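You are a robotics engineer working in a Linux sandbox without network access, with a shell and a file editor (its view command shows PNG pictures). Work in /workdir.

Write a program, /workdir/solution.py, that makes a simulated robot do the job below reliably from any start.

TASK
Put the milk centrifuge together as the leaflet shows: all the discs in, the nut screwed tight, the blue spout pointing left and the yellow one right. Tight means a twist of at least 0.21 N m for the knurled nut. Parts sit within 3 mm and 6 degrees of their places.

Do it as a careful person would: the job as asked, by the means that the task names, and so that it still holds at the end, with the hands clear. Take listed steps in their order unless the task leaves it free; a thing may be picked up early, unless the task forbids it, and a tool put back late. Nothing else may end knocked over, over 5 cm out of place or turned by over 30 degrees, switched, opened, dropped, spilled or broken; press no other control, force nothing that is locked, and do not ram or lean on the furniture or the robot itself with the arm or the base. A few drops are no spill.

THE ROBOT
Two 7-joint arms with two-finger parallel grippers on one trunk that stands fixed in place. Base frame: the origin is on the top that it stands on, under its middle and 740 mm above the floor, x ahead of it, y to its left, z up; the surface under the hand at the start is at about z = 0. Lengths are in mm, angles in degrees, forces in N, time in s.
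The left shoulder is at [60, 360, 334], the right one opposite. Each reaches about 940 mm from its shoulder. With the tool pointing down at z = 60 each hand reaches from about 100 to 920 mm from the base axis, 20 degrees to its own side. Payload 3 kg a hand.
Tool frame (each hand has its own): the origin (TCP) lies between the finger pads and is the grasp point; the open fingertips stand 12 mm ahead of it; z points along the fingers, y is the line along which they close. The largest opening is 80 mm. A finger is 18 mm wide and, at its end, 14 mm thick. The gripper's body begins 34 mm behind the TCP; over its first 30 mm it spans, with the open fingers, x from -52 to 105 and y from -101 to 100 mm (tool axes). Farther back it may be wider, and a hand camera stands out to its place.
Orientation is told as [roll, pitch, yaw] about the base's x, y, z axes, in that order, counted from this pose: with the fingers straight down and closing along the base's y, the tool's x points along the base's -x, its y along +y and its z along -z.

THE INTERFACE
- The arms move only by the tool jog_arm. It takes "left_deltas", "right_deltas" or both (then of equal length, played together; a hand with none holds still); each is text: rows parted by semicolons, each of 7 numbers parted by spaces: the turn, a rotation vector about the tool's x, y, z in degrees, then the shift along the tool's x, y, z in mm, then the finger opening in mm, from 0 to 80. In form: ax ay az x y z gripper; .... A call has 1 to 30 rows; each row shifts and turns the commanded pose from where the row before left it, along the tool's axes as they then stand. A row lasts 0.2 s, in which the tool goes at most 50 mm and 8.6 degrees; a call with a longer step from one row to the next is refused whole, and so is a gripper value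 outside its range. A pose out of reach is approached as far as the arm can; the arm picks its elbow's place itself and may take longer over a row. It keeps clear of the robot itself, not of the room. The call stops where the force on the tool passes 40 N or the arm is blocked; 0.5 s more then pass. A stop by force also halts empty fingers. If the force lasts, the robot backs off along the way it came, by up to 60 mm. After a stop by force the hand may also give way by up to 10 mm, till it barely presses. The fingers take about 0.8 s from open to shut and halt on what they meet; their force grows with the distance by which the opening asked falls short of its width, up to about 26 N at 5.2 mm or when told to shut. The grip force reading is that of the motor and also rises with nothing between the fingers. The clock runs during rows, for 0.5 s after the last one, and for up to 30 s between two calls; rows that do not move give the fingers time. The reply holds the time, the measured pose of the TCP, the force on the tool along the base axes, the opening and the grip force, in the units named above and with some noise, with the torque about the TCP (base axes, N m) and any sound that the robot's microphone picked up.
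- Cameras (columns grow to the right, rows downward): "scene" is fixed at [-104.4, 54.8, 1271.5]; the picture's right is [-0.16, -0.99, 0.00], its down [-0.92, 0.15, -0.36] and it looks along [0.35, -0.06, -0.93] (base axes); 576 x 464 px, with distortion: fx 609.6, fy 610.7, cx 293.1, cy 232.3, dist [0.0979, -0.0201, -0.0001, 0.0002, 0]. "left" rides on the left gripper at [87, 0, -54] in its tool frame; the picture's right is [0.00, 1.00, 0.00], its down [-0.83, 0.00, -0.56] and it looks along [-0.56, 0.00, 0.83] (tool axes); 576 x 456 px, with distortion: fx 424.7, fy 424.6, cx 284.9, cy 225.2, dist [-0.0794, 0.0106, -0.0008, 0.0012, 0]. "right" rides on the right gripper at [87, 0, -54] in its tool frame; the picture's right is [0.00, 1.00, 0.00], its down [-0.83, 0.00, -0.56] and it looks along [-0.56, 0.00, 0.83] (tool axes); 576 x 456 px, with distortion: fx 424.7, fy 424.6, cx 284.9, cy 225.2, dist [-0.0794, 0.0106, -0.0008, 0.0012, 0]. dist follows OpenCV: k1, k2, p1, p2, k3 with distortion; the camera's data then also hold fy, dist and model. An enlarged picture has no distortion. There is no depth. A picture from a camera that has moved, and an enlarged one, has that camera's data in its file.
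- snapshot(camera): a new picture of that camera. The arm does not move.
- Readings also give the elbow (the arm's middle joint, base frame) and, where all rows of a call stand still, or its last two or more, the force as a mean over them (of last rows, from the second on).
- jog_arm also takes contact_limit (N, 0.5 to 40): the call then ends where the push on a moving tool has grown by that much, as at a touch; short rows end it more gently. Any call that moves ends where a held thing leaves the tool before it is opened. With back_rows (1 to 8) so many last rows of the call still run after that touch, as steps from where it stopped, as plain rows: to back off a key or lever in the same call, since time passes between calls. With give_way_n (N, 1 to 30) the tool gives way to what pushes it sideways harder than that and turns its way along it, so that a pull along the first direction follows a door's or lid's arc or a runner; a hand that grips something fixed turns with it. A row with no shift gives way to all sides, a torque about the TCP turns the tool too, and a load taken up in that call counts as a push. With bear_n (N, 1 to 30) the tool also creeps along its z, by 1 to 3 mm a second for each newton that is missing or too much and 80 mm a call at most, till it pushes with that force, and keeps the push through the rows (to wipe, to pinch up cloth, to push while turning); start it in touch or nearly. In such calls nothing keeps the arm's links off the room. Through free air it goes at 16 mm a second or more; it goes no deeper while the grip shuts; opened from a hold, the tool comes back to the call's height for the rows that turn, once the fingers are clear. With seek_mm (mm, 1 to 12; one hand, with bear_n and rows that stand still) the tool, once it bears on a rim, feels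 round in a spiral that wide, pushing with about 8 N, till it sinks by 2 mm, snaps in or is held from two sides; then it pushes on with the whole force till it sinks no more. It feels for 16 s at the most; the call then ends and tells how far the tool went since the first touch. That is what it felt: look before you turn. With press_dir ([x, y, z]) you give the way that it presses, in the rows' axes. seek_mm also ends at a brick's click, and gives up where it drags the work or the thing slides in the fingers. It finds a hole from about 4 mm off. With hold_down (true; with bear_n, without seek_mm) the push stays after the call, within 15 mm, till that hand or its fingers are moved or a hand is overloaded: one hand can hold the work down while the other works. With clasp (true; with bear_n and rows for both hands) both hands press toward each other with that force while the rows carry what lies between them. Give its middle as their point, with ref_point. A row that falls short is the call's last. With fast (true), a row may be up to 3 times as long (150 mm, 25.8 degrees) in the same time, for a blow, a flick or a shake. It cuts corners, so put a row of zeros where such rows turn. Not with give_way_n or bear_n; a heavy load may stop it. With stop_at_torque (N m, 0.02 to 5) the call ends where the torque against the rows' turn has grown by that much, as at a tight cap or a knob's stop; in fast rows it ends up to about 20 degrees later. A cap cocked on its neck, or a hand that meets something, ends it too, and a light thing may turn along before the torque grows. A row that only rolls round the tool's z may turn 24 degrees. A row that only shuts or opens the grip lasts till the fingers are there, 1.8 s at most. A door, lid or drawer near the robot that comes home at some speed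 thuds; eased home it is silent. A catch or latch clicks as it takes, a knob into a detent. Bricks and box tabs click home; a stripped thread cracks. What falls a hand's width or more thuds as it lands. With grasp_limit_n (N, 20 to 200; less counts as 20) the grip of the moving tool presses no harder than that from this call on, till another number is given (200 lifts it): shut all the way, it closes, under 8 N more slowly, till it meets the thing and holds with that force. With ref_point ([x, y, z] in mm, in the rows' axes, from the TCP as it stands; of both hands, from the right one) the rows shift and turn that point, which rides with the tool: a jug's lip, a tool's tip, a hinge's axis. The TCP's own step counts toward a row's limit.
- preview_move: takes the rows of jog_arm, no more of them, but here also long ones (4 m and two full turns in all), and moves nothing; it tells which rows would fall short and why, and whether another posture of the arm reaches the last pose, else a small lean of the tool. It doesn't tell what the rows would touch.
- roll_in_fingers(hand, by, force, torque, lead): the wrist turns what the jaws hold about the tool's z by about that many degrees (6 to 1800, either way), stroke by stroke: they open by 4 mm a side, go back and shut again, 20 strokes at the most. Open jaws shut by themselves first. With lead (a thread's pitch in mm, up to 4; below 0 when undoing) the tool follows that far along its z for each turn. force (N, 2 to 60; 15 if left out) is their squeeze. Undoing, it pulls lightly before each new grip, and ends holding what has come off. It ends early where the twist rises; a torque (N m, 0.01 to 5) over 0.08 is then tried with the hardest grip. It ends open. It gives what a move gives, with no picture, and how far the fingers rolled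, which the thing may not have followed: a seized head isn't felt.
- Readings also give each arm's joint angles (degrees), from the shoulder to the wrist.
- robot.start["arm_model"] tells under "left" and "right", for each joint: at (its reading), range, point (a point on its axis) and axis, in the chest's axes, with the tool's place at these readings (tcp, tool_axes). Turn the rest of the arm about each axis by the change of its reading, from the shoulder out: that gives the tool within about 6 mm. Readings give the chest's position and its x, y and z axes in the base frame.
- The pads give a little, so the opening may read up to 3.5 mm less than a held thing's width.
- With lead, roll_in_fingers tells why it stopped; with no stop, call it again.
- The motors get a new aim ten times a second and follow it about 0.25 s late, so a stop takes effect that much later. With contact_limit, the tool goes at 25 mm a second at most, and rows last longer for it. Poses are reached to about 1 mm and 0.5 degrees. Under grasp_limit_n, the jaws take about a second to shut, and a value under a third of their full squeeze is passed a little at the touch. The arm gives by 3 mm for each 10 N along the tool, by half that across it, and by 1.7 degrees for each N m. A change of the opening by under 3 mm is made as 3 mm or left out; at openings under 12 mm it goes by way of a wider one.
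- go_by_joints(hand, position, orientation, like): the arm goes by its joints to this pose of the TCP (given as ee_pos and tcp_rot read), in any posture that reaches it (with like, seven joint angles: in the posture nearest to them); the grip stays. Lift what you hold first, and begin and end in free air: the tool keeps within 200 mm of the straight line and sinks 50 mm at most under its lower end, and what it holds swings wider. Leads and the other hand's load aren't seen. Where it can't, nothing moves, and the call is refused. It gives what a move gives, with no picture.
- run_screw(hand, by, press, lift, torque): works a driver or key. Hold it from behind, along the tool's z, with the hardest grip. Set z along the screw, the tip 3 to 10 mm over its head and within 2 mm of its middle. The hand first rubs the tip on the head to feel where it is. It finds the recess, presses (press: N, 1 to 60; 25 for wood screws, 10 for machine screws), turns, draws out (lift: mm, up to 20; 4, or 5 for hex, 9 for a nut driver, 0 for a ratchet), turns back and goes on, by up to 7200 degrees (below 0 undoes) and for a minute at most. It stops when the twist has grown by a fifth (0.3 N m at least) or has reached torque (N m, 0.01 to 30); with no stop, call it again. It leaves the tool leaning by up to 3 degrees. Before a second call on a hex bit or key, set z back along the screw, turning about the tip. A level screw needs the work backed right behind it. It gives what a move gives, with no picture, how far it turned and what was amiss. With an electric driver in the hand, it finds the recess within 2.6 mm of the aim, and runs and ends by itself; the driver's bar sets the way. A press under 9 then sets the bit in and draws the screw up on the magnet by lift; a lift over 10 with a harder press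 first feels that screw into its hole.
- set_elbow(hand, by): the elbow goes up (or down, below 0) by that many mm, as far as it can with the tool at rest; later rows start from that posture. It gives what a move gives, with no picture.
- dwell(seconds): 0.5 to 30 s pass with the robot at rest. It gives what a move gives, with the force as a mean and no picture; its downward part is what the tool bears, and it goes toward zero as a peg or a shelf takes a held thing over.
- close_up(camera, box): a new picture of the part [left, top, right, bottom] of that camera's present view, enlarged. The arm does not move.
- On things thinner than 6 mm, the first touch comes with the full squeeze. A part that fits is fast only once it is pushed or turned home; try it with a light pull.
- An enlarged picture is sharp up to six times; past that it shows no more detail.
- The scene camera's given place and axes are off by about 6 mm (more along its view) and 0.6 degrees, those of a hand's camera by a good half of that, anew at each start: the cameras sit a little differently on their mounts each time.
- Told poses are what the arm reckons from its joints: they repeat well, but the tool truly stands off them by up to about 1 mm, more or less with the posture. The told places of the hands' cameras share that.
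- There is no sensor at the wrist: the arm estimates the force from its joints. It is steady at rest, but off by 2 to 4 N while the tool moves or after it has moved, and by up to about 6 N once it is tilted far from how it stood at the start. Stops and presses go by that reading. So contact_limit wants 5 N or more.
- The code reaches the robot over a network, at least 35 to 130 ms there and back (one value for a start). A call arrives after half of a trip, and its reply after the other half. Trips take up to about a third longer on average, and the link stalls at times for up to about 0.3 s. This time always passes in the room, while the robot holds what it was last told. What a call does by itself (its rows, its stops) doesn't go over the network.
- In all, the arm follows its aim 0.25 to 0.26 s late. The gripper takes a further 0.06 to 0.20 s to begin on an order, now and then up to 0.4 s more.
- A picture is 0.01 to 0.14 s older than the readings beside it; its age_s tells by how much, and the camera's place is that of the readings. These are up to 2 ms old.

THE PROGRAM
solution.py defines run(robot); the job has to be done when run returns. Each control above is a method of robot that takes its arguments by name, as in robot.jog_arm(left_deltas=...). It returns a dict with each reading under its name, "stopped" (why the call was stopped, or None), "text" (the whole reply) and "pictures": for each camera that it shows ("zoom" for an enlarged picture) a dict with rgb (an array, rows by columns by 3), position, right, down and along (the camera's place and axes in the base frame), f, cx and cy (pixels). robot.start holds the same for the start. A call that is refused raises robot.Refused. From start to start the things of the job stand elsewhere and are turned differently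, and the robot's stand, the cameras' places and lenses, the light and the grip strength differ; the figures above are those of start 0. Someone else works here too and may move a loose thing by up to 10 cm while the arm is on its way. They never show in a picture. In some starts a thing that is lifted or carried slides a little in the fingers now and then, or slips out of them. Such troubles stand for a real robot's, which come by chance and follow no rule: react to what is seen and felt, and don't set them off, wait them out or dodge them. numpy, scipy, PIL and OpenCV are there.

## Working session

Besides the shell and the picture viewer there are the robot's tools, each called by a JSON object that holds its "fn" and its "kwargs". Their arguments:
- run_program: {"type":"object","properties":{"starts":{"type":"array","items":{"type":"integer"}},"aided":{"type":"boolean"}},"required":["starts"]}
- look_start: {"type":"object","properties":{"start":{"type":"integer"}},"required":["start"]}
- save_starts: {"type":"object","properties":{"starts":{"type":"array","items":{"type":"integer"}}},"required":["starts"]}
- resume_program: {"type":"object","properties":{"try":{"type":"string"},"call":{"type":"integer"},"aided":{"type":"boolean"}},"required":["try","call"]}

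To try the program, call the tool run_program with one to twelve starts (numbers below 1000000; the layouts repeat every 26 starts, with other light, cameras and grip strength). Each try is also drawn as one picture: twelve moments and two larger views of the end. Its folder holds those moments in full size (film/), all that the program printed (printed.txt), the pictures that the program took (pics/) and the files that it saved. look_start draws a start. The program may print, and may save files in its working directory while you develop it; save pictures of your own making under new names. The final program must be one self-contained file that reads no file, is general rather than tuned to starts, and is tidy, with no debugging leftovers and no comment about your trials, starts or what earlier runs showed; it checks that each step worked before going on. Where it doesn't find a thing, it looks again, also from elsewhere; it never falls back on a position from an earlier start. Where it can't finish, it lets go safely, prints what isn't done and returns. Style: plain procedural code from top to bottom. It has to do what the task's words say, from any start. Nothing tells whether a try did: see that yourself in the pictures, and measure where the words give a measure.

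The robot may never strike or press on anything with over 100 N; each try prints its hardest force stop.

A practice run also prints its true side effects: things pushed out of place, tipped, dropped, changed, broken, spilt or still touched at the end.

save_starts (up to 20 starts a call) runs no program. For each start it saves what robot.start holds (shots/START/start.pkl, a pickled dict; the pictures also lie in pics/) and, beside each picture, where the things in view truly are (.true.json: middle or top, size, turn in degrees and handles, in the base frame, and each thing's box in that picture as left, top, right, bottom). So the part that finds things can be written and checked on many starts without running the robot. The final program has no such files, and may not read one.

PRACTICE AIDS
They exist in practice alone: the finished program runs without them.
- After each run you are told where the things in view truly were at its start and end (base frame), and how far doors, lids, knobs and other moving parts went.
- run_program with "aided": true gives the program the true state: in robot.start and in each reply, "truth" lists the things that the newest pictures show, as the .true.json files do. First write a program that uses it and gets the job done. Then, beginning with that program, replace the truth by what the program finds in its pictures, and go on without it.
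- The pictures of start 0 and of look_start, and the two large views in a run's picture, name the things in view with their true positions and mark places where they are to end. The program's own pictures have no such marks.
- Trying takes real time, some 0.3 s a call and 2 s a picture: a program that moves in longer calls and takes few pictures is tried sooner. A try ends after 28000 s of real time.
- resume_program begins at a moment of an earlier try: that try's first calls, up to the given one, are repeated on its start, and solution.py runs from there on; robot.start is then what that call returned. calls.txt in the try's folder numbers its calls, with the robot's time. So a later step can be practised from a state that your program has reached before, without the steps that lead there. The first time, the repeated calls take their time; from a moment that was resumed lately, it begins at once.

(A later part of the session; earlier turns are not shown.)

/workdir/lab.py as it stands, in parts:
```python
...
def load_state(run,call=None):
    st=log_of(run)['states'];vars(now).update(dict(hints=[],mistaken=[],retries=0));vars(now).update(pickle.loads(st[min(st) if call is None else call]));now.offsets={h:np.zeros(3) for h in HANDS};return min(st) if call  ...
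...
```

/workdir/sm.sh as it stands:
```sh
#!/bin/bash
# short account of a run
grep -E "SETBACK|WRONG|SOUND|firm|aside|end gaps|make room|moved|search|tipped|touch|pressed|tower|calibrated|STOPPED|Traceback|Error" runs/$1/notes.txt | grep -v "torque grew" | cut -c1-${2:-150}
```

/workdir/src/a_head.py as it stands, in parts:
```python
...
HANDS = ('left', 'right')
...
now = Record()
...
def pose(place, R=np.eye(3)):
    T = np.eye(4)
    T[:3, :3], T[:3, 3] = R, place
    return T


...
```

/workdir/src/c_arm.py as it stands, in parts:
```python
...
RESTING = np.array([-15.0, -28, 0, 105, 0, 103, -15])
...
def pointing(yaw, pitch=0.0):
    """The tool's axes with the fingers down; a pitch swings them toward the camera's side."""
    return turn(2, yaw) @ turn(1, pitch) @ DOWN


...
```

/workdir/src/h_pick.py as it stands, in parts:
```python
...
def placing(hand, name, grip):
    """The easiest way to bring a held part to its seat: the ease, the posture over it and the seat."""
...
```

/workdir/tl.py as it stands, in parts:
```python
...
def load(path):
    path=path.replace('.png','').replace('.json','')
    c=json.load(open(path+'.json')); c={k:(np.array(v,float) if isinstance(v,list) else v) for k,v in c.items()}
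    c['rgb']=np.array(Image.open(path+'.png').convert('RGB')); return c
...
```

```bash
cd /workdir && cat src/i_place.py src/z_dev.py build.py; ./sm.sh 023_start9
```

```text
# ---------------------------------------------------------------- putting in place

def stack_covers():
    return [(PARTS[thing.name], thing.pose) for thing in now.stack[:1] + now.stack[1:][-3:]]


def roll(hand, degrees, step, **options):
    """Rolls the tool about its z; gives why it was stopped, or None."""
    count = int(abs(degrees) / step) + 1
    return play(hand, [[0, 0, degrees / count, 0, 0, 0, now.opening[hand]]] * count, **options)


def turn_nut(hand, free):
    """One stroke, fast for as many degrees as the nut surely runs free.

    Gives how far it went, and whether the nut withstood a tight twist; it is then turned a little more.
    """
    start = tool(hand)

    def turned():
        return wrap(yaw_of(start) - yaw_of(tool(hand)) - STROKE / 2) + STROKE / 2

    if free > 20:
        jog(hand, raised(start, -1))
        roll(hand, min(free, STROKE), 22, stop_at_torque=2 * TIGHT)
    firm = turned() < STROKE - 40 and bool(roll(hand, STROKE - 15 - turned(), 8, stop_at_torque=TIGHT))
    if firm:
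        note('   firm at', turned(), now.reading[hand + '_ft_torque'])
        roll(hand, 15, 4, stop_at_torque=2 * TIGHT)
        note('   then', turned(), now.reading[hand + '_ft_torque'], width(hand))
    return turned(), firm


def screw_down(seat):
    """Runs the held nut down its thread, stroke by stroke, until it is tight.

    The twist's reading is noisy, so two fresh grips in a row must meet the twist at once.
    """
    hand, start, withstood = now.held.hand, tool(now.held.hand), 0
    reckoned = seen = (start @ now.held.grip)[2, 3] - seat[2, 3]
    for _ in range(22):
        turned, firm = turn_nut(hand, (reckoned - 1) * 360 / LEAD)
        reckoned -= LEAD * turned / 360
        withstood = withstood + 1 if firm and turned < 45 and seen < 2 else 0
        if withstood == 2:
            return
        if reckoned < -1.7:
            print('The fingers slip on the seated nut: it is as tight as the hardest grip makes it.')
            return
        set_fingers(hand, now.held.span + 10)
        roll(hand, -turned, 22)
        guess = raised(seat, max(reckoned, 0))
        view = look(hand)
        nut, support = locate([view], 'nut', guess, (1, 1, 1.5, 0, 0, 0), stack_covers())
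        note('nut', turned, nut[:3, 3] - seat[:3, 3], support, reckoned)
        remember(view, 'nut', nut)
        seen = (nut if support > 0.15 else guess)[2, 3] - seat[2, 3]
        reckoned = seen if seen > 1.3 else reckoned
        settle(hand, pose(seat[:3, 3] + (max(seen, 0) + 14) * Z, start[:3, :3]), 0.8)
        set_fingers(hand, 0)
        if abs(width(hand) - now.held.span) > 6:
            break
    release()
    raise Setback('the nut does not get tight')


def aim(view, seat):
    """The seat; for the float and the tap it is moved onto the axis of the part that guides them."""
    held, under = now.held, now.stack[-1]
    T, support = locate([view], under.name, under.pose, (1, 1, 0.2, 0, 0, 0), [(PARTS[held.name], view.tool @ held.grip)])
    note('under', (T - now.machine)[:3, 3], support)
    if held.name in ('float', 'tap') and support > 0.2:
        return pose([*T[:2, 3], seat[2, 3]], seat[:3, :3])
    return seat


def insert(seat):
    """Lowers the held part onto its guide by touch; where it catches, it is tried a little aside."""
    held = now.held
    hand, name, how = held.hand, held.name, HANDLING[held.name]

    def at(height):
        return pose(miss) @ raised(seat, height - seat[2, 3]) @ np.linalg.inv(held.grip)

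    floor = lowest(name, held.grip, seat)
    top = max(how.entry + 5, floor + 5, 162 if name in ('base', 'hood') else 0)
    home = max(floor, how.entry if name == 'nut' else seat[2, 3])
    miss = np.zeros(3)
    for attempt in range(8):
        settle(hand, at(top), 1)
        before, view = tool(hand) @ held.grip, look(hand)
        check_grip(view, stack_covers())
        if attempt == 0:
            seat = aim(view, seat)
        else:
            # A part that has caught is tipped in the fingers, away from the side that it must go to.
            tipped = ((tool(hand) @ held.grip)[:3, 2] - before[:3, 2]) @ tool(hand)[:3, :3] * (1, 4, 0)
            note('   tipped', np.degrees(tipped))
            if length(tipped) > 0.03 and attempt < 4:
                miss = miss - 1.1 * unit(tool(hand)[:3, :3] @ tipped * (1, 1, 0))
            else:
                miss = 1.5 * heading(137 * attempt)
        settle(hand, at(top), 0.4)
        lower(hand, at(floor), 4)
        T = tool(hand) @ held.grip
        note('lowered', T[:3, 3] - seat[:3, 3], 'home', home - seat[2, 3], now.reading[hand + '_force'])
        if T[2, 3] < home + 3:
            return
    raise Setback('the %s does not go in' % name)


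def inspect(hand, name, seat):
    """The pose of a part that was let go over its seat, or None, and whether it sits right."""
    swivel, views, found = 3 * bool(PARTS[name].bars), [], None
    for rise in (0, 35):
        if rise:
            jog(hand, raised(tool(hand), rise))
        view = look(hand)
        views.append(view)
        T, support = locate(views, name, seat, (2, 2, 3, 2, 2, swivel), stack_covers())
        note('seated', name, (T - seat)[:3, 3], 'tilt', tilt_of(T), 'yaw', wrap(yaw_of(T) - yaw_of(seat)), support)
        remember(view, name, T)
        level, level_support = locate(views, name, seat, (1.5, 1.5, 0.2, 0, 0, swivel), stack_covers())
        note('   level', (level - seat)[:3, 3], level_support)
        if level_support > (0.5 if name == 'tap' else 0.8) * support:
            T, support = level, level_support
        if support > 0.2:
            found = T
            askew = abs(wrap(yaw_of(T) - yaw_of(seat))) if 'spout' in name else 0
            if apart(T, seat) < 5 and abs(T[2, 3] - seat[2, 3]) < 2.5 and max(tilt_of(T), askew) < 4:
                return T, True
    return found, False


def place():
    """Puts the held part in; if it does not sit right, it is taken up and put in again."""
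    hand, name = now.held.hand, now.held.name
    ease, q, seat = placing(hand, name, now.held.grip)
    note('place', name, q, ease)
    if ease == -np.inf:
        raise Setback('the %s cannot be put in with this grip' % name)
    travel(hand, q)
    check_grip(look(hand))
    for _ in range(3):
        held = now.held
        insert(seat)
        if name == 'nut':
            screw_down(seat)
        release()
        T, right = inspect(hand, name, seat)
        note('RIGHT' if right else 'WRONG')
        if right:
            now.stack.append(Record(name=name, pose=T))
            return
        now.hints = [seat[:2, 3]]
        if T is None or name in ('nut', 'tap') or T[2, 3] < lowest(name, held.grip, seat) - 1.5:
            break
        if not grasp(Record(name=name, pose=T), hand, held.grip, held.span):
            break
    raise Setback('the %s does not sit right' % name)


def over_tap():
    """Takes a hand over the tap in the tank; gives that hand, the grip and its width."""
    tap = now.stack[-1]
    options = [(*best_posture(hand, [raised(tap.pose @ hold, 65), tap.pose @ hold], obstacles([tap])), hand, hold, span)
               for hold, span, _ in grips(tap, 0) for hand in HANDS]
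    _, q, hand, hold, span = max(options, key=lambda option: option[0] + 20 * (apart(tool(option[2]), tap.pose) < 150))
    travel(hand, q)
    set_fingers(hand, span + 20)
    tap.pose = locate([look(hand)], 'tap', tap.pose, (1.5, 1.5, 0.2, 0, 0, 1), stack_covers()[:-1])[0]
    return hand, np.linalg.inv(hold), span


def press_tap():
    """Pushes the tap home with the shut fingertips, until it is felt to sink no more."""
    hand, grip, _ = over_tap()
    tap, heights = now.stack[-1], []
    on_top = raised(tap.pose @ np.linalg.inv(grip), TAP_HOME - tap.pose[2, 3] + TAP_LENGTH - HANDLING['tap'].tips)
    set_fingers(hand, 0)
    for _ in range(4):
        settle(hand, raised(on_top, 15))
        jog(hand, raised(on_top, -6), 1.5, contact_limit=6)
        heights.append(tool(hand)[2, 3] - on_top[2, 3])
        note('touch', heights[-1], now.reading[hand + '_force'])
        sunk = len(heights) > 1 and (abs(heights[-1]) < 1 or heights[-2] - heights[-1] < 0.5)
        if not sunk:
            stopped = play(hand, still(hand, 6), bear_n=30)
            note('pressed', stopped, (tool(hand) - on_top)[:3, 3], now.reading[hand + '_force'], width(hand))
        jog(hand, raised(tool(hand), 50 if sunk else 20))
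        if sunk:
            break
    if abs(heights[-1]) > 2.5:
        raise Setback('the tap does not go home')
    tap.pose[2, 3] = TAP_HOME


def centre_tower():
    """The tiers have some play on each other; by the tap, they are drawn onto the machine's axis."""
    tank, tap = now.stack[-2:]
    for attempt in range(3):
        hand = min(HANDS, key=lambda hand: apart(tool(hand), tap.pose))
        set_fingers(hand, 80)
        views = look_round(hand, 130)
        T, support = locate(views, 'tank', tank.pose, (1.5, 1.5, 0.5, 0, 0, 0), [(PARTS['tap'], tap.pose)])
        note('tower', hand, len(views), (T - now.machine)[:3, 3], support, [locate([v], 'tank', T, (1.5, 1.5, 0.2, 0, 0, 0), [(PARTS['tap'], tap.pose)])[0][:2, 3] - now.machine[:2, 3] for v in views])
        if support > 0.2 and apart(T, now.machine) < 1 + 0.5 * attempt:
            return
        if support > 0.2 and attempt < 2:
            hand, grip, span = over_tap()
            if grasp(tap, hand, grip, span):
                tap.pose[:2, 3] += now.machine[:2, 3] - T[:2, 3]
                settle(hand, pose([*(tap.pose - tool(hand) @ now.held.grip)[:2, 3], 0]) @ tool(hand), 0.4)
                release()
    raise Setback('the tank is off the machine\'s axis')


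# ---------------------------------------------------------------- the whole job

def back_off():
    """After a setback: draws the hands up, and puts down what is still held."""
    for hand in HANDS:
        rise = 50 if tool(hand)[2, 3] < 300 else 0
        if now.held and now.held.hand == hand and apart(tool(hand) @ now.held.grip, now.machine) < 20:
            rise = max(rise, 170 - (tool(hand) @ now.held.grip)[2, 3])
        if rise:
            jog(hand, raised(tool(hand), rise), 8)
    if now.held:
        hand = now.held.hand
        if width(hand) < 0.4 * now.held.span:
            now.held, now.hints = None, [tool(hand)[:2, 3]]
        else:
            put_aside()


def assemble(name):
    for now.retries in range(7):
        try:
            if now.retries:
                back_off()
            if name in ('base', 'hood', 'blue spout', 'yellow spout', 'chamber', 'tank'):
                make_room(name)
            fetch(name)
            return place()
        except (Setback, now.robot.Refused) as trouble:
            note('SETBACK', trouble)
            last = trouble
    raise last


def begin(robot):
    now.robot, now.reading, now.dice = robot, dict(robot.start), np.random.default_rng(0)
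    now.offsets = {hand: np.zeros(3) for hand in HANDS}
    now.limits = np.array(robot.start['arm_model']['right']['range'], float)
    now.mounts = {hand: np.linalg.inv(tool(hand)) @ told_pose(robot.start['pictures'][hand]) for hand in HANDS}
    now.corrections = {hand: np.eye(4) for hand in HANDS}
    now.opening = {hand: 80 for hand in HANDS}
    now.table, now.held, now.retries = {}, None, 0
    now.loose, now.stack, now.hints, now.mistaken = [], [], [], []


def give_up(trouble):
    """Lets go safely and tells what is left."""
    print('Not done (%s): %s' % (trouble, ', '.join(ORDER[max(len(now.stack) - 1, 0):] + ['pressing the tap home'])))
    with suppress(Setback, now.robot.Refused):
        back_off()
    with suppress(Setback, now.robot.Refused):
        if now.held:
            hand = now.held.hand
            lower(hand, raised(tool(hand), -(tool(hand) @ now.held.grip)[2, 3]), 5)
            release()


def run(robot):
    begin(robot)
    try:
        survey()
        for name in ORDER:
            assemble(name)
        press_tap()
        centre_tower()
    except (Setback, robot.Refused) as trouble:
        give_up(trouble)
    for hand in HANDS:
        with suppress(Setback, robot.Refused):
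            rest(hand)


# ---------------------------------------------------------------- development only
import pickle, time, os, traceback
np.set_printoptions(precision=1, suppress=True, linewidth=200)
LOG, SAID, VIEWS = [], [], []
NOTES = open('notes.txt', 'w')
CALLS = [0]
T0 = time.time()


def note(*items):
    words = ['%d|%.0f|%.0f' % (CALLS[0], now.reading['time'], time.time() - T0), *['%.2f' % v if isinstance(v, (float, np.floating)) else v for v in items]]
    print(*words, file=NOTES, flush=True)
    if items[0] in ('SETBACK', 'WRONG', 'SOUND') and len(SAID) < 8:
        SAID.append(1)
        print(*words)


SEEN_KEYS = set()


def note_reply(control, arguments, reply):
    if reply['stopped'] and ('contact_limit' not in arguments or 'passed' in reply['stopped']): note('STOPPED', control, reply['stopped'][:110])
    for line in reply['text'].split('\n'):
        key = line.split(':')[0]
        if key not in now.robot.start and not key.startswith('stopped') and 'stops so far' not in key and control != 'snapshot' and not key.startswith(('left', 'right')): note('SOUND', line[:150])


def remember(view, name, T):
    LOG.append(dict(call=view.call, camera=view.camera, told=view.told, name=name, pose=T, tool=view.tool, eye=eye_of(view), width=width(view.camera),
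                    held=now.held and now.held.name, stack=[(t.name, t.pose) for t in now.stack]))


class Counted:
    def __init__(self, robot):
        self.robot, self.start, self.Refused = robot, robot.start, robot.Refused

    def __getattr__(self, name):
        def counted(**kw):
            reply = getattr(self.robot, name)(**kw)
            CALLS[0] += 1
            return reply
        return counted


plain_look = look


def look(hand):
    view = plain_look(hand)
    view.call = CALLS[0]
    VIEWS.append(dict(call=view.call, camera=hand, width=width(hand), joints=joints(hand), place=view.tool[:3, 3]))
    return view


STATES = {}


def checkpoint():
    state = {k: v for k, v in vars(now).items() if k not in ('robot', 'options')}
    state['reading'] = {k: v for k, v in now.reading.items() if k != 'pictures'}
    STATES[CALLS[0]] = pickle.dumps(state)


plain_assemble, plain_run, plain_press = assemble, run, press_tap


def press_tap():
    checkpoint()
    note('===== press')
    plain_press()


def assemble(name):
    checkpoint()
    if len(now.stack) == 1: print('missing', missing())
    if len(now.stack) > STOP_AFTER:
        raise SystemExit
    note('=====', name)
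    plain_assemble(name)


def run(robot):
    try:
        if RESUME:
            vars(now).update(pickle.loads(RESUME[1]))
            CALLS[0] = RESUME[0]
            now.robot = Counted(robot)
            for name in ORDER[len(now.stack) - 1:]:
                assemble(name)
            press_tap()
            centre_tower()
            for hand in HANDS:
                rest(hand)
        else:
            plain_run(Counted(robot))
    except SystemExit:
        pass
    except Exception:
        print(traceback.format_exc()[-400:])
        note(traceback.format_exc())
    pickle.dump(dict(log=LOG, states=STATES, views=VIEWS), open('log.pkl', 'wb'))
"""build.py [stop_after] [run call]: writes the development solution.py"""
import sys,pickle,glob
s=''.join(open(f).read() for f in sorted(glob.glob('src/*.py')))
a=sys.argv[1:]
s+='\n\nSTOP_AFTER = %d\n'%(int(a[0]) if a else 99)
if len(a)>1:
    st=pickle.load(open(glob.glob(f'runs/{a[1]}*/log.pkl')[0],'rb'))['states']
    s+='RESUME = (%d, %r)\n'%(int(a[2]),st[int(a[2])])
else: s+='RESUME = None\n'
open('solution.py','w').write(s)
13|19|18 calibrated left 4 [-1.2 -2.6 -1.9 -0.2  0.2 -0.  -0.4  0.7] 0.41 [309.9 -49.9]
30|45|43 calibrated right 4 [-3.9  1.7 -4.7 -0.3  0.3 -0.   1.1 -0.1] 0.42 [310.2 -50. ]
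501|662|908    firm at 172.50 [-0.02, 0.0, 0.13]
508|672|938    firm at 38.10 [-0.32, 0.21, -0.02]
515|680|996    firm at 29.60 [0.04, -0.11, 0.12]
523|689|1052    firm at 0.70 [-0.25, 0.12, 0.02]
547|722|1107 aside blue spout [580.  330.1  -0. ] -150.00 87.89
750|967|1414 touch 7.10 [-0.5, -1.2, 0.4]
751|969|1422 pressed None [ 0.3 -1.4  0. ] [-6.6, 5.3, 30.5] 0.00
754|974|1431 touch -0.10 [-1.6, -1.1, 0.5]
764|989|1448 tower left 4 [ -0.2   0.1 186. ] 0.31 [array([-0.4,  0.2]), array([0.4, 0.3]), array([-0.3,  0.5]), array([-0.5, -0.3])]
```

```bash
cd /workdir && awk '/===== yellow/,/===== chamber/' runs/023_start9/notes.txt | cut -c1-190; echo; awk '/===== nut/,/===== blue/' runs/023_start12/notes.txt | head -40 | cut -c1-190; ls runs/023_start9; ls runs | tail -5
```

```text
585|769|1157 ===== yellow spout
589|777|1164    review yellow spout 0.48 0.49
589|777|1164 plan yellow spout right [   6.5   12.1  -54.2  152.3 -153.8  -22.7  -74. ] pitch 0 span 3.40 69.90 99
595|785|1170 measured yellow spout [ 252.7 -476.5   -0.4] [-0.8  0.3 -0.4] tilt 0.14 0.50
595|785|1170    level [ 252.7 -476.5   -0.3] 0.48
597|786|1171 measured yellow spout [ 252.8 -476.4   -0.2] [0.  0.1 0.1] tilt 0.16 0.44
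597|786|1171    level [ 252.6 -476.3   -0.2] 0.42
600|791|1174    lower  -0.25
600|791|1174 down [-0.3  0.3 -0.3] [0.4, -2.2, 2.8]
601|792|1176 shut 1.80 28.90 [0.6, -2.3, 2.7]
602|792|1177 gripped [ -0.7 -46.3  35.2] [-1.1 -0.3 -0.2] 0.43 free [-0. -0.  0.] [ 0.  0. -0.] 0.43
605|795|1182 in hand yellow spout same 0.47 slid 0.49 [-0.3 -0.1  0.3] [ 0.  -0.1 -0.1] 1.80
605|795|1182 place yellow spout [ 48.2 -17.6  10.1 154.7   4.2  42.6  -4. ] 48.16
607|801|1192 refused right [  23.   -33.   -33.8  113.1 -137.9   -2.1    7.2] [ 35.6 -25.3 -11.8 133.9 -66.8  20.2   1.6]
611|807|1205 in hand yellow spout same 0.47 slid 0.48 [-0.2 -0.   0.1] [-0.1 -0.1 -0.1] 1.80
613|808|1208 in hand yellow spout same 0.49 slid 0.50 [0.1 0.  0.1] [-0.   0.2 -0. ] 1.80
613|808|1208 under [-0.3  0.8 71.9] 0.46
616|813|1215    lower stopped in row 5 (right hand): the force on the tool changed 2.16
616|813|1215 lowered [-0.2  0.1 -0.3] home 0.00 [1.0, -1.5, 3.2]
620|817|1220 seated yellow spout [ 0.  -0.1 -0.4] tilt 0.09 yaw 2.26 0.44
620|817|1220    level [-0.  -0.1 -0.3] 0.43
620|817|1220 RIGHT
620|817|1220 ===== chamber

437|556|841 ===== nut
441|563|848    review nut 0.44 0.54
441|563|848    review float 0.37 0.61
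441|563|848 plan nut right [-28.   11.7  -6.8 150.7   4.5  17.7  -9. ] pitch 0 span 32 64.00 27.77
445|567|851 measured nut [ 407.8 -609.5    0. ] [0.5 0.2 0. ] tilt 0.40 0.34
445|567|851    level [ 407.9 -609.4    0. ] 0.34
447|568|853 measured nut [ 408.1 -609.     0.2] [0.2 0.4 0.1] tilt 0.56 0.34
447|568|853    level [ 408.  -609.1    0.1] 0.33
450|572|856    lower  0.64
450|572|856 down [-0.2 -0.3  0.6] [1.1, -0.4, 0.0]
451|574|857 shut 28.70 35.10 [1.1, -0.4, 0.0]
452|574|858 gripped [ 0.6  0.3 14.8] [-0.5  0.3 -0.1] 0.43 free [-0.3  0.   0.2] [-0.1 -0.1 -0. ] 0.44
455|577|863 in hand nut same 0.41 slid 0.40 [-0.3 -0.   0.2] [0.1 0.1 0. ] 28.70
455|577|863 place nut [ 146.7   88.6 -107.   165.    73.    93.   -79. ] -inf
455|577|863 SETBACK the nut cannot be put in with this grip
456|580|868 aside nut [ 400.  -679.9    0. ] 0.00 65.20
458|583|872 in hand nut same 0.40 slid 0.41 [-0.4 -0.1  0.3] [ 0.2  0.  -0. ] 28.70
461|587|877    lower stopped in row 7 (right hand): the force on the tool changed 2.84
466|595|884    review float 0.34 0.32
466|595|884    review nut 0.44 1.20
466|595|884 plan nut right [-41.8  15.8  -1.3 143.4   1.   20.8   1. ] pitch 0 span 32 65.40 49.63
470|599|887 measured nut [ 400.1 -680.6    0.1] [ 0.3 -0.5  0.1] tilt 0.51 0.35
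470|599|887    level [ 400.3 -680.6   -0. ] 0.35
472|600|888 measured nut [ 400.5 -680.6   -0. ] [ 0.2 -0.1 -0. ] tilt 0.29 0.36
472|600|888    level [ 400.4 -680.6    0. ] 0.36
475|604|891    lower  0.19
475|604|891 down [0.4 0.3 0.2] [-0.2, 0.3, 0.6]
476|605|893 shut 28.70 34.90 [-0.2, 0.1, 0.9]
477|605|894 gripped [ 0.9  0.4 14.5] [-0.   1.  -0.2] 0.45 free [-0.1 -0.   0.1] [0.2 0.1 0. ] 0.45
480|609|898 in hand nut same 0.41 slid 0.42 [-0.   0.   0.1] [-0.   0.2 -0. ] 28.70
480|609|898 place nut [  83.   -55.8  -60.2  168.   -53.8   62.5 -184. ] -13.99
482|614|906 in hand nut same 0.38 slid 0.39 [-1.5 -0.   0.9] [-0.  -0.7 -0. ] 28.70
484|616|908 in hand nut same 0.43 slid 0.44 [-1.5 -0.1  0.9] [ 0.1 -0.8 -0. ] 28.70
484|616|908 under [ 0.   0.3 95.3] 0.56
487|619|912    lower stopped in row 3 (right hand): the force on the tool changed 3.30
487|619|912 lowered [0.2 0.  9.3] home 10.00 [1.7, 1.1, 1.5]
492|629|926 nut 220.30 [0.5 0.2 7.5] 0.33 8.38
499|639|938 nut 220.10 [0.2 0.5 6.5] 0.33 6.56
506|650|949 nut 220.20 [0.4 0.3 5.5] 0.36 5.57
513|660|963 nut 220.30 [0.3 0.2 4.7] 0.36 4.55
calls.txt
film
film.png
log.pkl
notes.txt
pics
printed.txt
solution.py
022_start10
022_start11
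022_start12
023_start12
023_start9
```

```bash
cd /workdir && cat lab.py | head -80; cat t15.py; ls shots | tr '\n' ' '; python3 - <<'E'
import json,glob
for s in range(26):
    f=glob.glob(f'shots/{s}/**/*scene.true.json',recursive=True)
    if not f: continue
    t=json.load(open(f[0]))
    t=t if isinstance(t,list) else t.get('things',t)
    print(s,[ (x['name'],x.get('middle')) for x in t if 'centrif' in x['name'] or 'machine' in x['name'] or 'nut' in x['name']][:3])
E
```

```text
"""offline access to logged runs, with all of the sources loaded"""
import pickle,time,sys,json,glob,os
from PIL import Image
import tl
for f in sorted(glob.glob('src/*.py')):
    if 'z_dev' not in f: exec(compile(open(f).read(),f,'exec'))
np.set_printoptions(precision=1,suppress=True,linewidth=190)
def note(*a): pass
def remember(*a): pass
def eye_of(view): return view.eye if hasattr(view,'eye') else view.told@now.corrections[view.camera]
RUNS={0:'010_start0',**{s:f'015_start{s}' for s in (1,2,3,4)},**{s:f'016_start{s}' for s in range(6,18)}}
import functools
@functools.lru_cache(None)
def log_of(run): return pickle.load(open(f'runs/{run}/log.pkl','rb'))
def load_state(run,call=None):
    st=log_of(run)['states'];vars(now).update(dict(hints=[],mistaken=[],retries=0));vars(now).update(pickle.loads(st[min(st) if call is None else call]));now.offsets={h:np.zeros(3) for h in HANDS};return min(st) if call is None else call
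def snaps(run):
    cs=[int(l.split()[0]) for l in open(f'runs/{run}/calls.txt') if 'snapshot' in l]
    fs=sorted(glob.glob(f'runs/{run}/pics/*.png'),key=lambda f:int(f.split('/')[-1].split('_')[0]))[3:]
    return dict(zip(cs[::-1],fs[::-1]))
def view_at(run,call,w=80,S=None):
    f=(S or snaps(run))[call];h=f.split('_')[-1][:-4];now.reading[h+'_width']=w
    pic=tl.load(f);pl=[e['place'] for e in log_of(run).get('views',[]) if e['call']==call and 'place' in e]
    now.reading[h+'_ee_pos']=pl[0] if pl else (told_pose(pic)@np.linalg.inv(now.mounts[h]))[:3,3]
    v=view_of(h,pic);v.eye=v.told@now.corrections[h];v.call=call;return v
def survey_views(run):
    c=load_state(run);S=snaps(run);vs=[view_at(run,k,80,S) for k in sorted(S) if k<=c]
    return [v for v in vs if v.told[2,3]>500][1:]
def overlay(view,items,scale=1,crop=None,covers=(),colour=(255,0,255)):
    im=np.clip(view.rgb,0,255).astype(np.uint8)
    im=cv2.resize(im,None,fx=scale,fy=scale,interpolation=cv2.INTER_CUBIC);ps=[]
    for name,T in items:
        Tc=np.linalg.inv(eye_of(view))@T
        p,n=seen_edges(view,PARTS[name],Tc,covers)
        if not len(p): continue
        for u in (pixels(view,apply(Tc,p))+0.5)*scale-0.5:
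            ps.append(u);cv2.circle(im,(int(round(u[0])),int(round(u[1]))),0 if scale>=3 or scale<1 else 1,colour,-1)
    if crop and ps:
        c=(np.min(ps,0)+np.max(ps,0))/2;x0=int(np.clip(c[0]-crop/2,0,im.shape[1]-crop));y0=int(np.clip(c[1]-crop/2,0,im.shape[0]-crop));im=im[y0:y0+crop,x0:x0+crop]
    return np.ascontiguousarray(im)
"""offline: the planning for every part in every logged layout, with picks faked"""
from lab import *
def pick(plans):
    p=plans[0];th=p.thing;forget(th);now.held=Record(name=th.name,hand=p.hand,span=p.span,grip=p.grip,seen=p.grip,home=th.pose)
    now.reading[p.hand+'_width']=p.span
    if p.ease<50 or p.room<1 or (p.pitch and th.name!='ring') or th.name in('tap','blue spout'):
        print('    %s@%s d%.0f t%.0f y%.0f: %s hover %d pitch %d span %d ease %.0f room %.1f'%(th.name,th.pose[:3,3].round().astype(int).tolist(),apart(th.pose,now.machine),tilt_of(th.pose),yaw_of(th.pose),p.hand,p.hover,p.pitch,p.span,p.ease,p.room))
def travel(hand,q): now.fake=tool_at(hand,q)
def jog(hand,T,*a,**k): now.fake=T
lower=jog
def tool(hand): return now.fake
def look(hand): pass
def check_grip(v): pass
def release(): now.held=None
def search(h): pass
def note(*a):
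    if a[0] in ('aside','make room'): print('    ',*a)
import lab
vars(lab).update(pick=pick,travel=travel,jog=jog,lower=lower,tool=tool,look=look,check_grip=check_grip,release=release,search=search,note=note)
for s in [int(a) for a in sys.argv[1:]] or list(RUNS):
    vs=survey_views(RUNS[s]);t0=time.time();now.loose=find(vs,ORDER,[]);print(s,now.machine[:2,3],'missing',missing(),'%.0fs'%(time.time()-t0),'min score',min((round(float(t.score),2),t.name) for t in now.loose));t0=time.time()
    for h in HANDS: now.reading[h+'_joint angles']=RESTING;now.reading[h+'_width']=80
    for name in ORDER:
        try:
            if name in ('base', 'hood', 'blue spout', 'yellow spout', 'chamber', 'tank'): make_room(name)
            fetch(name)
        except Setback as e:
            print('    SETBACK',e)
            for t in now.loose:
                if t.name==name: forget(t);break
        now.held=None;now.stack.append(Record(name=name,pose=seat_of(name)))
    print('   %.0fs'%(time.time()-t0))
0 1 10 11 12 13 14 15 16 17 18 19 2 3 4 5 6 7 8 9 0 []
1 []
2 []
3 []
4 []
5 []
6 []
7 []
8 []
9 []
10 []
11 []
12 []
13 []
14 []
15 []
16 []
17 []
18 []
19 []
```

```bash
cd /workdir && grep -H "calibrated left" runs/0{15,16,2}*/notes.txt | sed 's/runs.//; s/.notes.*\[/ [/' | sort -t_ -k2 -u | tr '\n' ';'; cat > t35.py <<'E'
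from lab import *
load_state('023_start12',437)
base=now.machine.copy();fx=now.fixtures.copy();st=[t.pose.copy() for t in now.stack];sol=[s.copy() for s in now.solids]
now.loose=[]
for y in (-200,-150,-100,-50,0,50,100):
    d=y-base[1,3]
    now.machine[1,3]=y;now.fixtures=fx[:12]+(0,d,0,0)
    for t,T in zip(now.stack,st): t.pose=pose((0,d,0))@T
    now.solids=[np.column_stack([s[:,:3],s[:,3]+s[:,1]*d]) for s in sol[:3]]
    out=[]
    for hand in HANDS:
        now.reading[hand+'_joint angles']=RESTING
        for yaw in (0,15):
            grip=np.linalg.inv(pose(14*Z,pointing(yaw)))
            out.append((hand,yaw,round(float(placing(hand,'nut',grip)[0]))  if placing(hand,'nut',grip)[0]>-1e9 else None))
    print(y,out)
E
python3 t35.py
```

```text
020_start0 [ 309.9 -100.3];021_start1 [310.  -99.9];016_start10 [ 309.8 -200. ];022_start10 [ 310.1 -199.7];022_start11 [310.1 100.1];016_start11 [310.1 100.6];016_start12 [ 309.2 -200.5];023_start12 [ 309.5 -199.9];022_start12 [ 309.6 -199.9];016_start13 [309.8  -0.9];016_start14 [310.3   0.7];016_start15 [ 309.8 -100.4];016_start16 [310.2   0.6];016_start17 [310.6 100.1];020_start4 [310.3 -49.8];016_start6 [309.9  49.6];016_start7 [ 309.9 -199.4];016_start8 [310.6  -0.1];016_start9 [309.4 -49.2];023_start9 [309.9 -49.9];-200 [('left', 0, 54), ('left', 15, 54), ('right', 0, -15), ('right', 15, -15)]
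-150 [('left', 0, 53), ('left', 15, 54), ('right', 0, 31), ('right', 15, 31)]
-100 [('left', 0, 54), ('left', 15, 53), ('right', 0, 43), ('right', 15, 42)]
-50 [('left', 0, 50), ('left', 15, 50), ('right', 0, 51), ('right', 15, 51)]
0 [('left', 0, 54), ('left', 15, 54), ('right', 0, 51), ('right', 15, 50)]
50 [('left', 0, 52), ('left', 15, 52), ('right', 0, 48), ('right', 15, 48)]
100 [('left', 0, 43), ('left', 15, 43), ('right', 0, 52), ('right', 15, 53)]grep: runs/015*/notes.txt: No such file or directory
```

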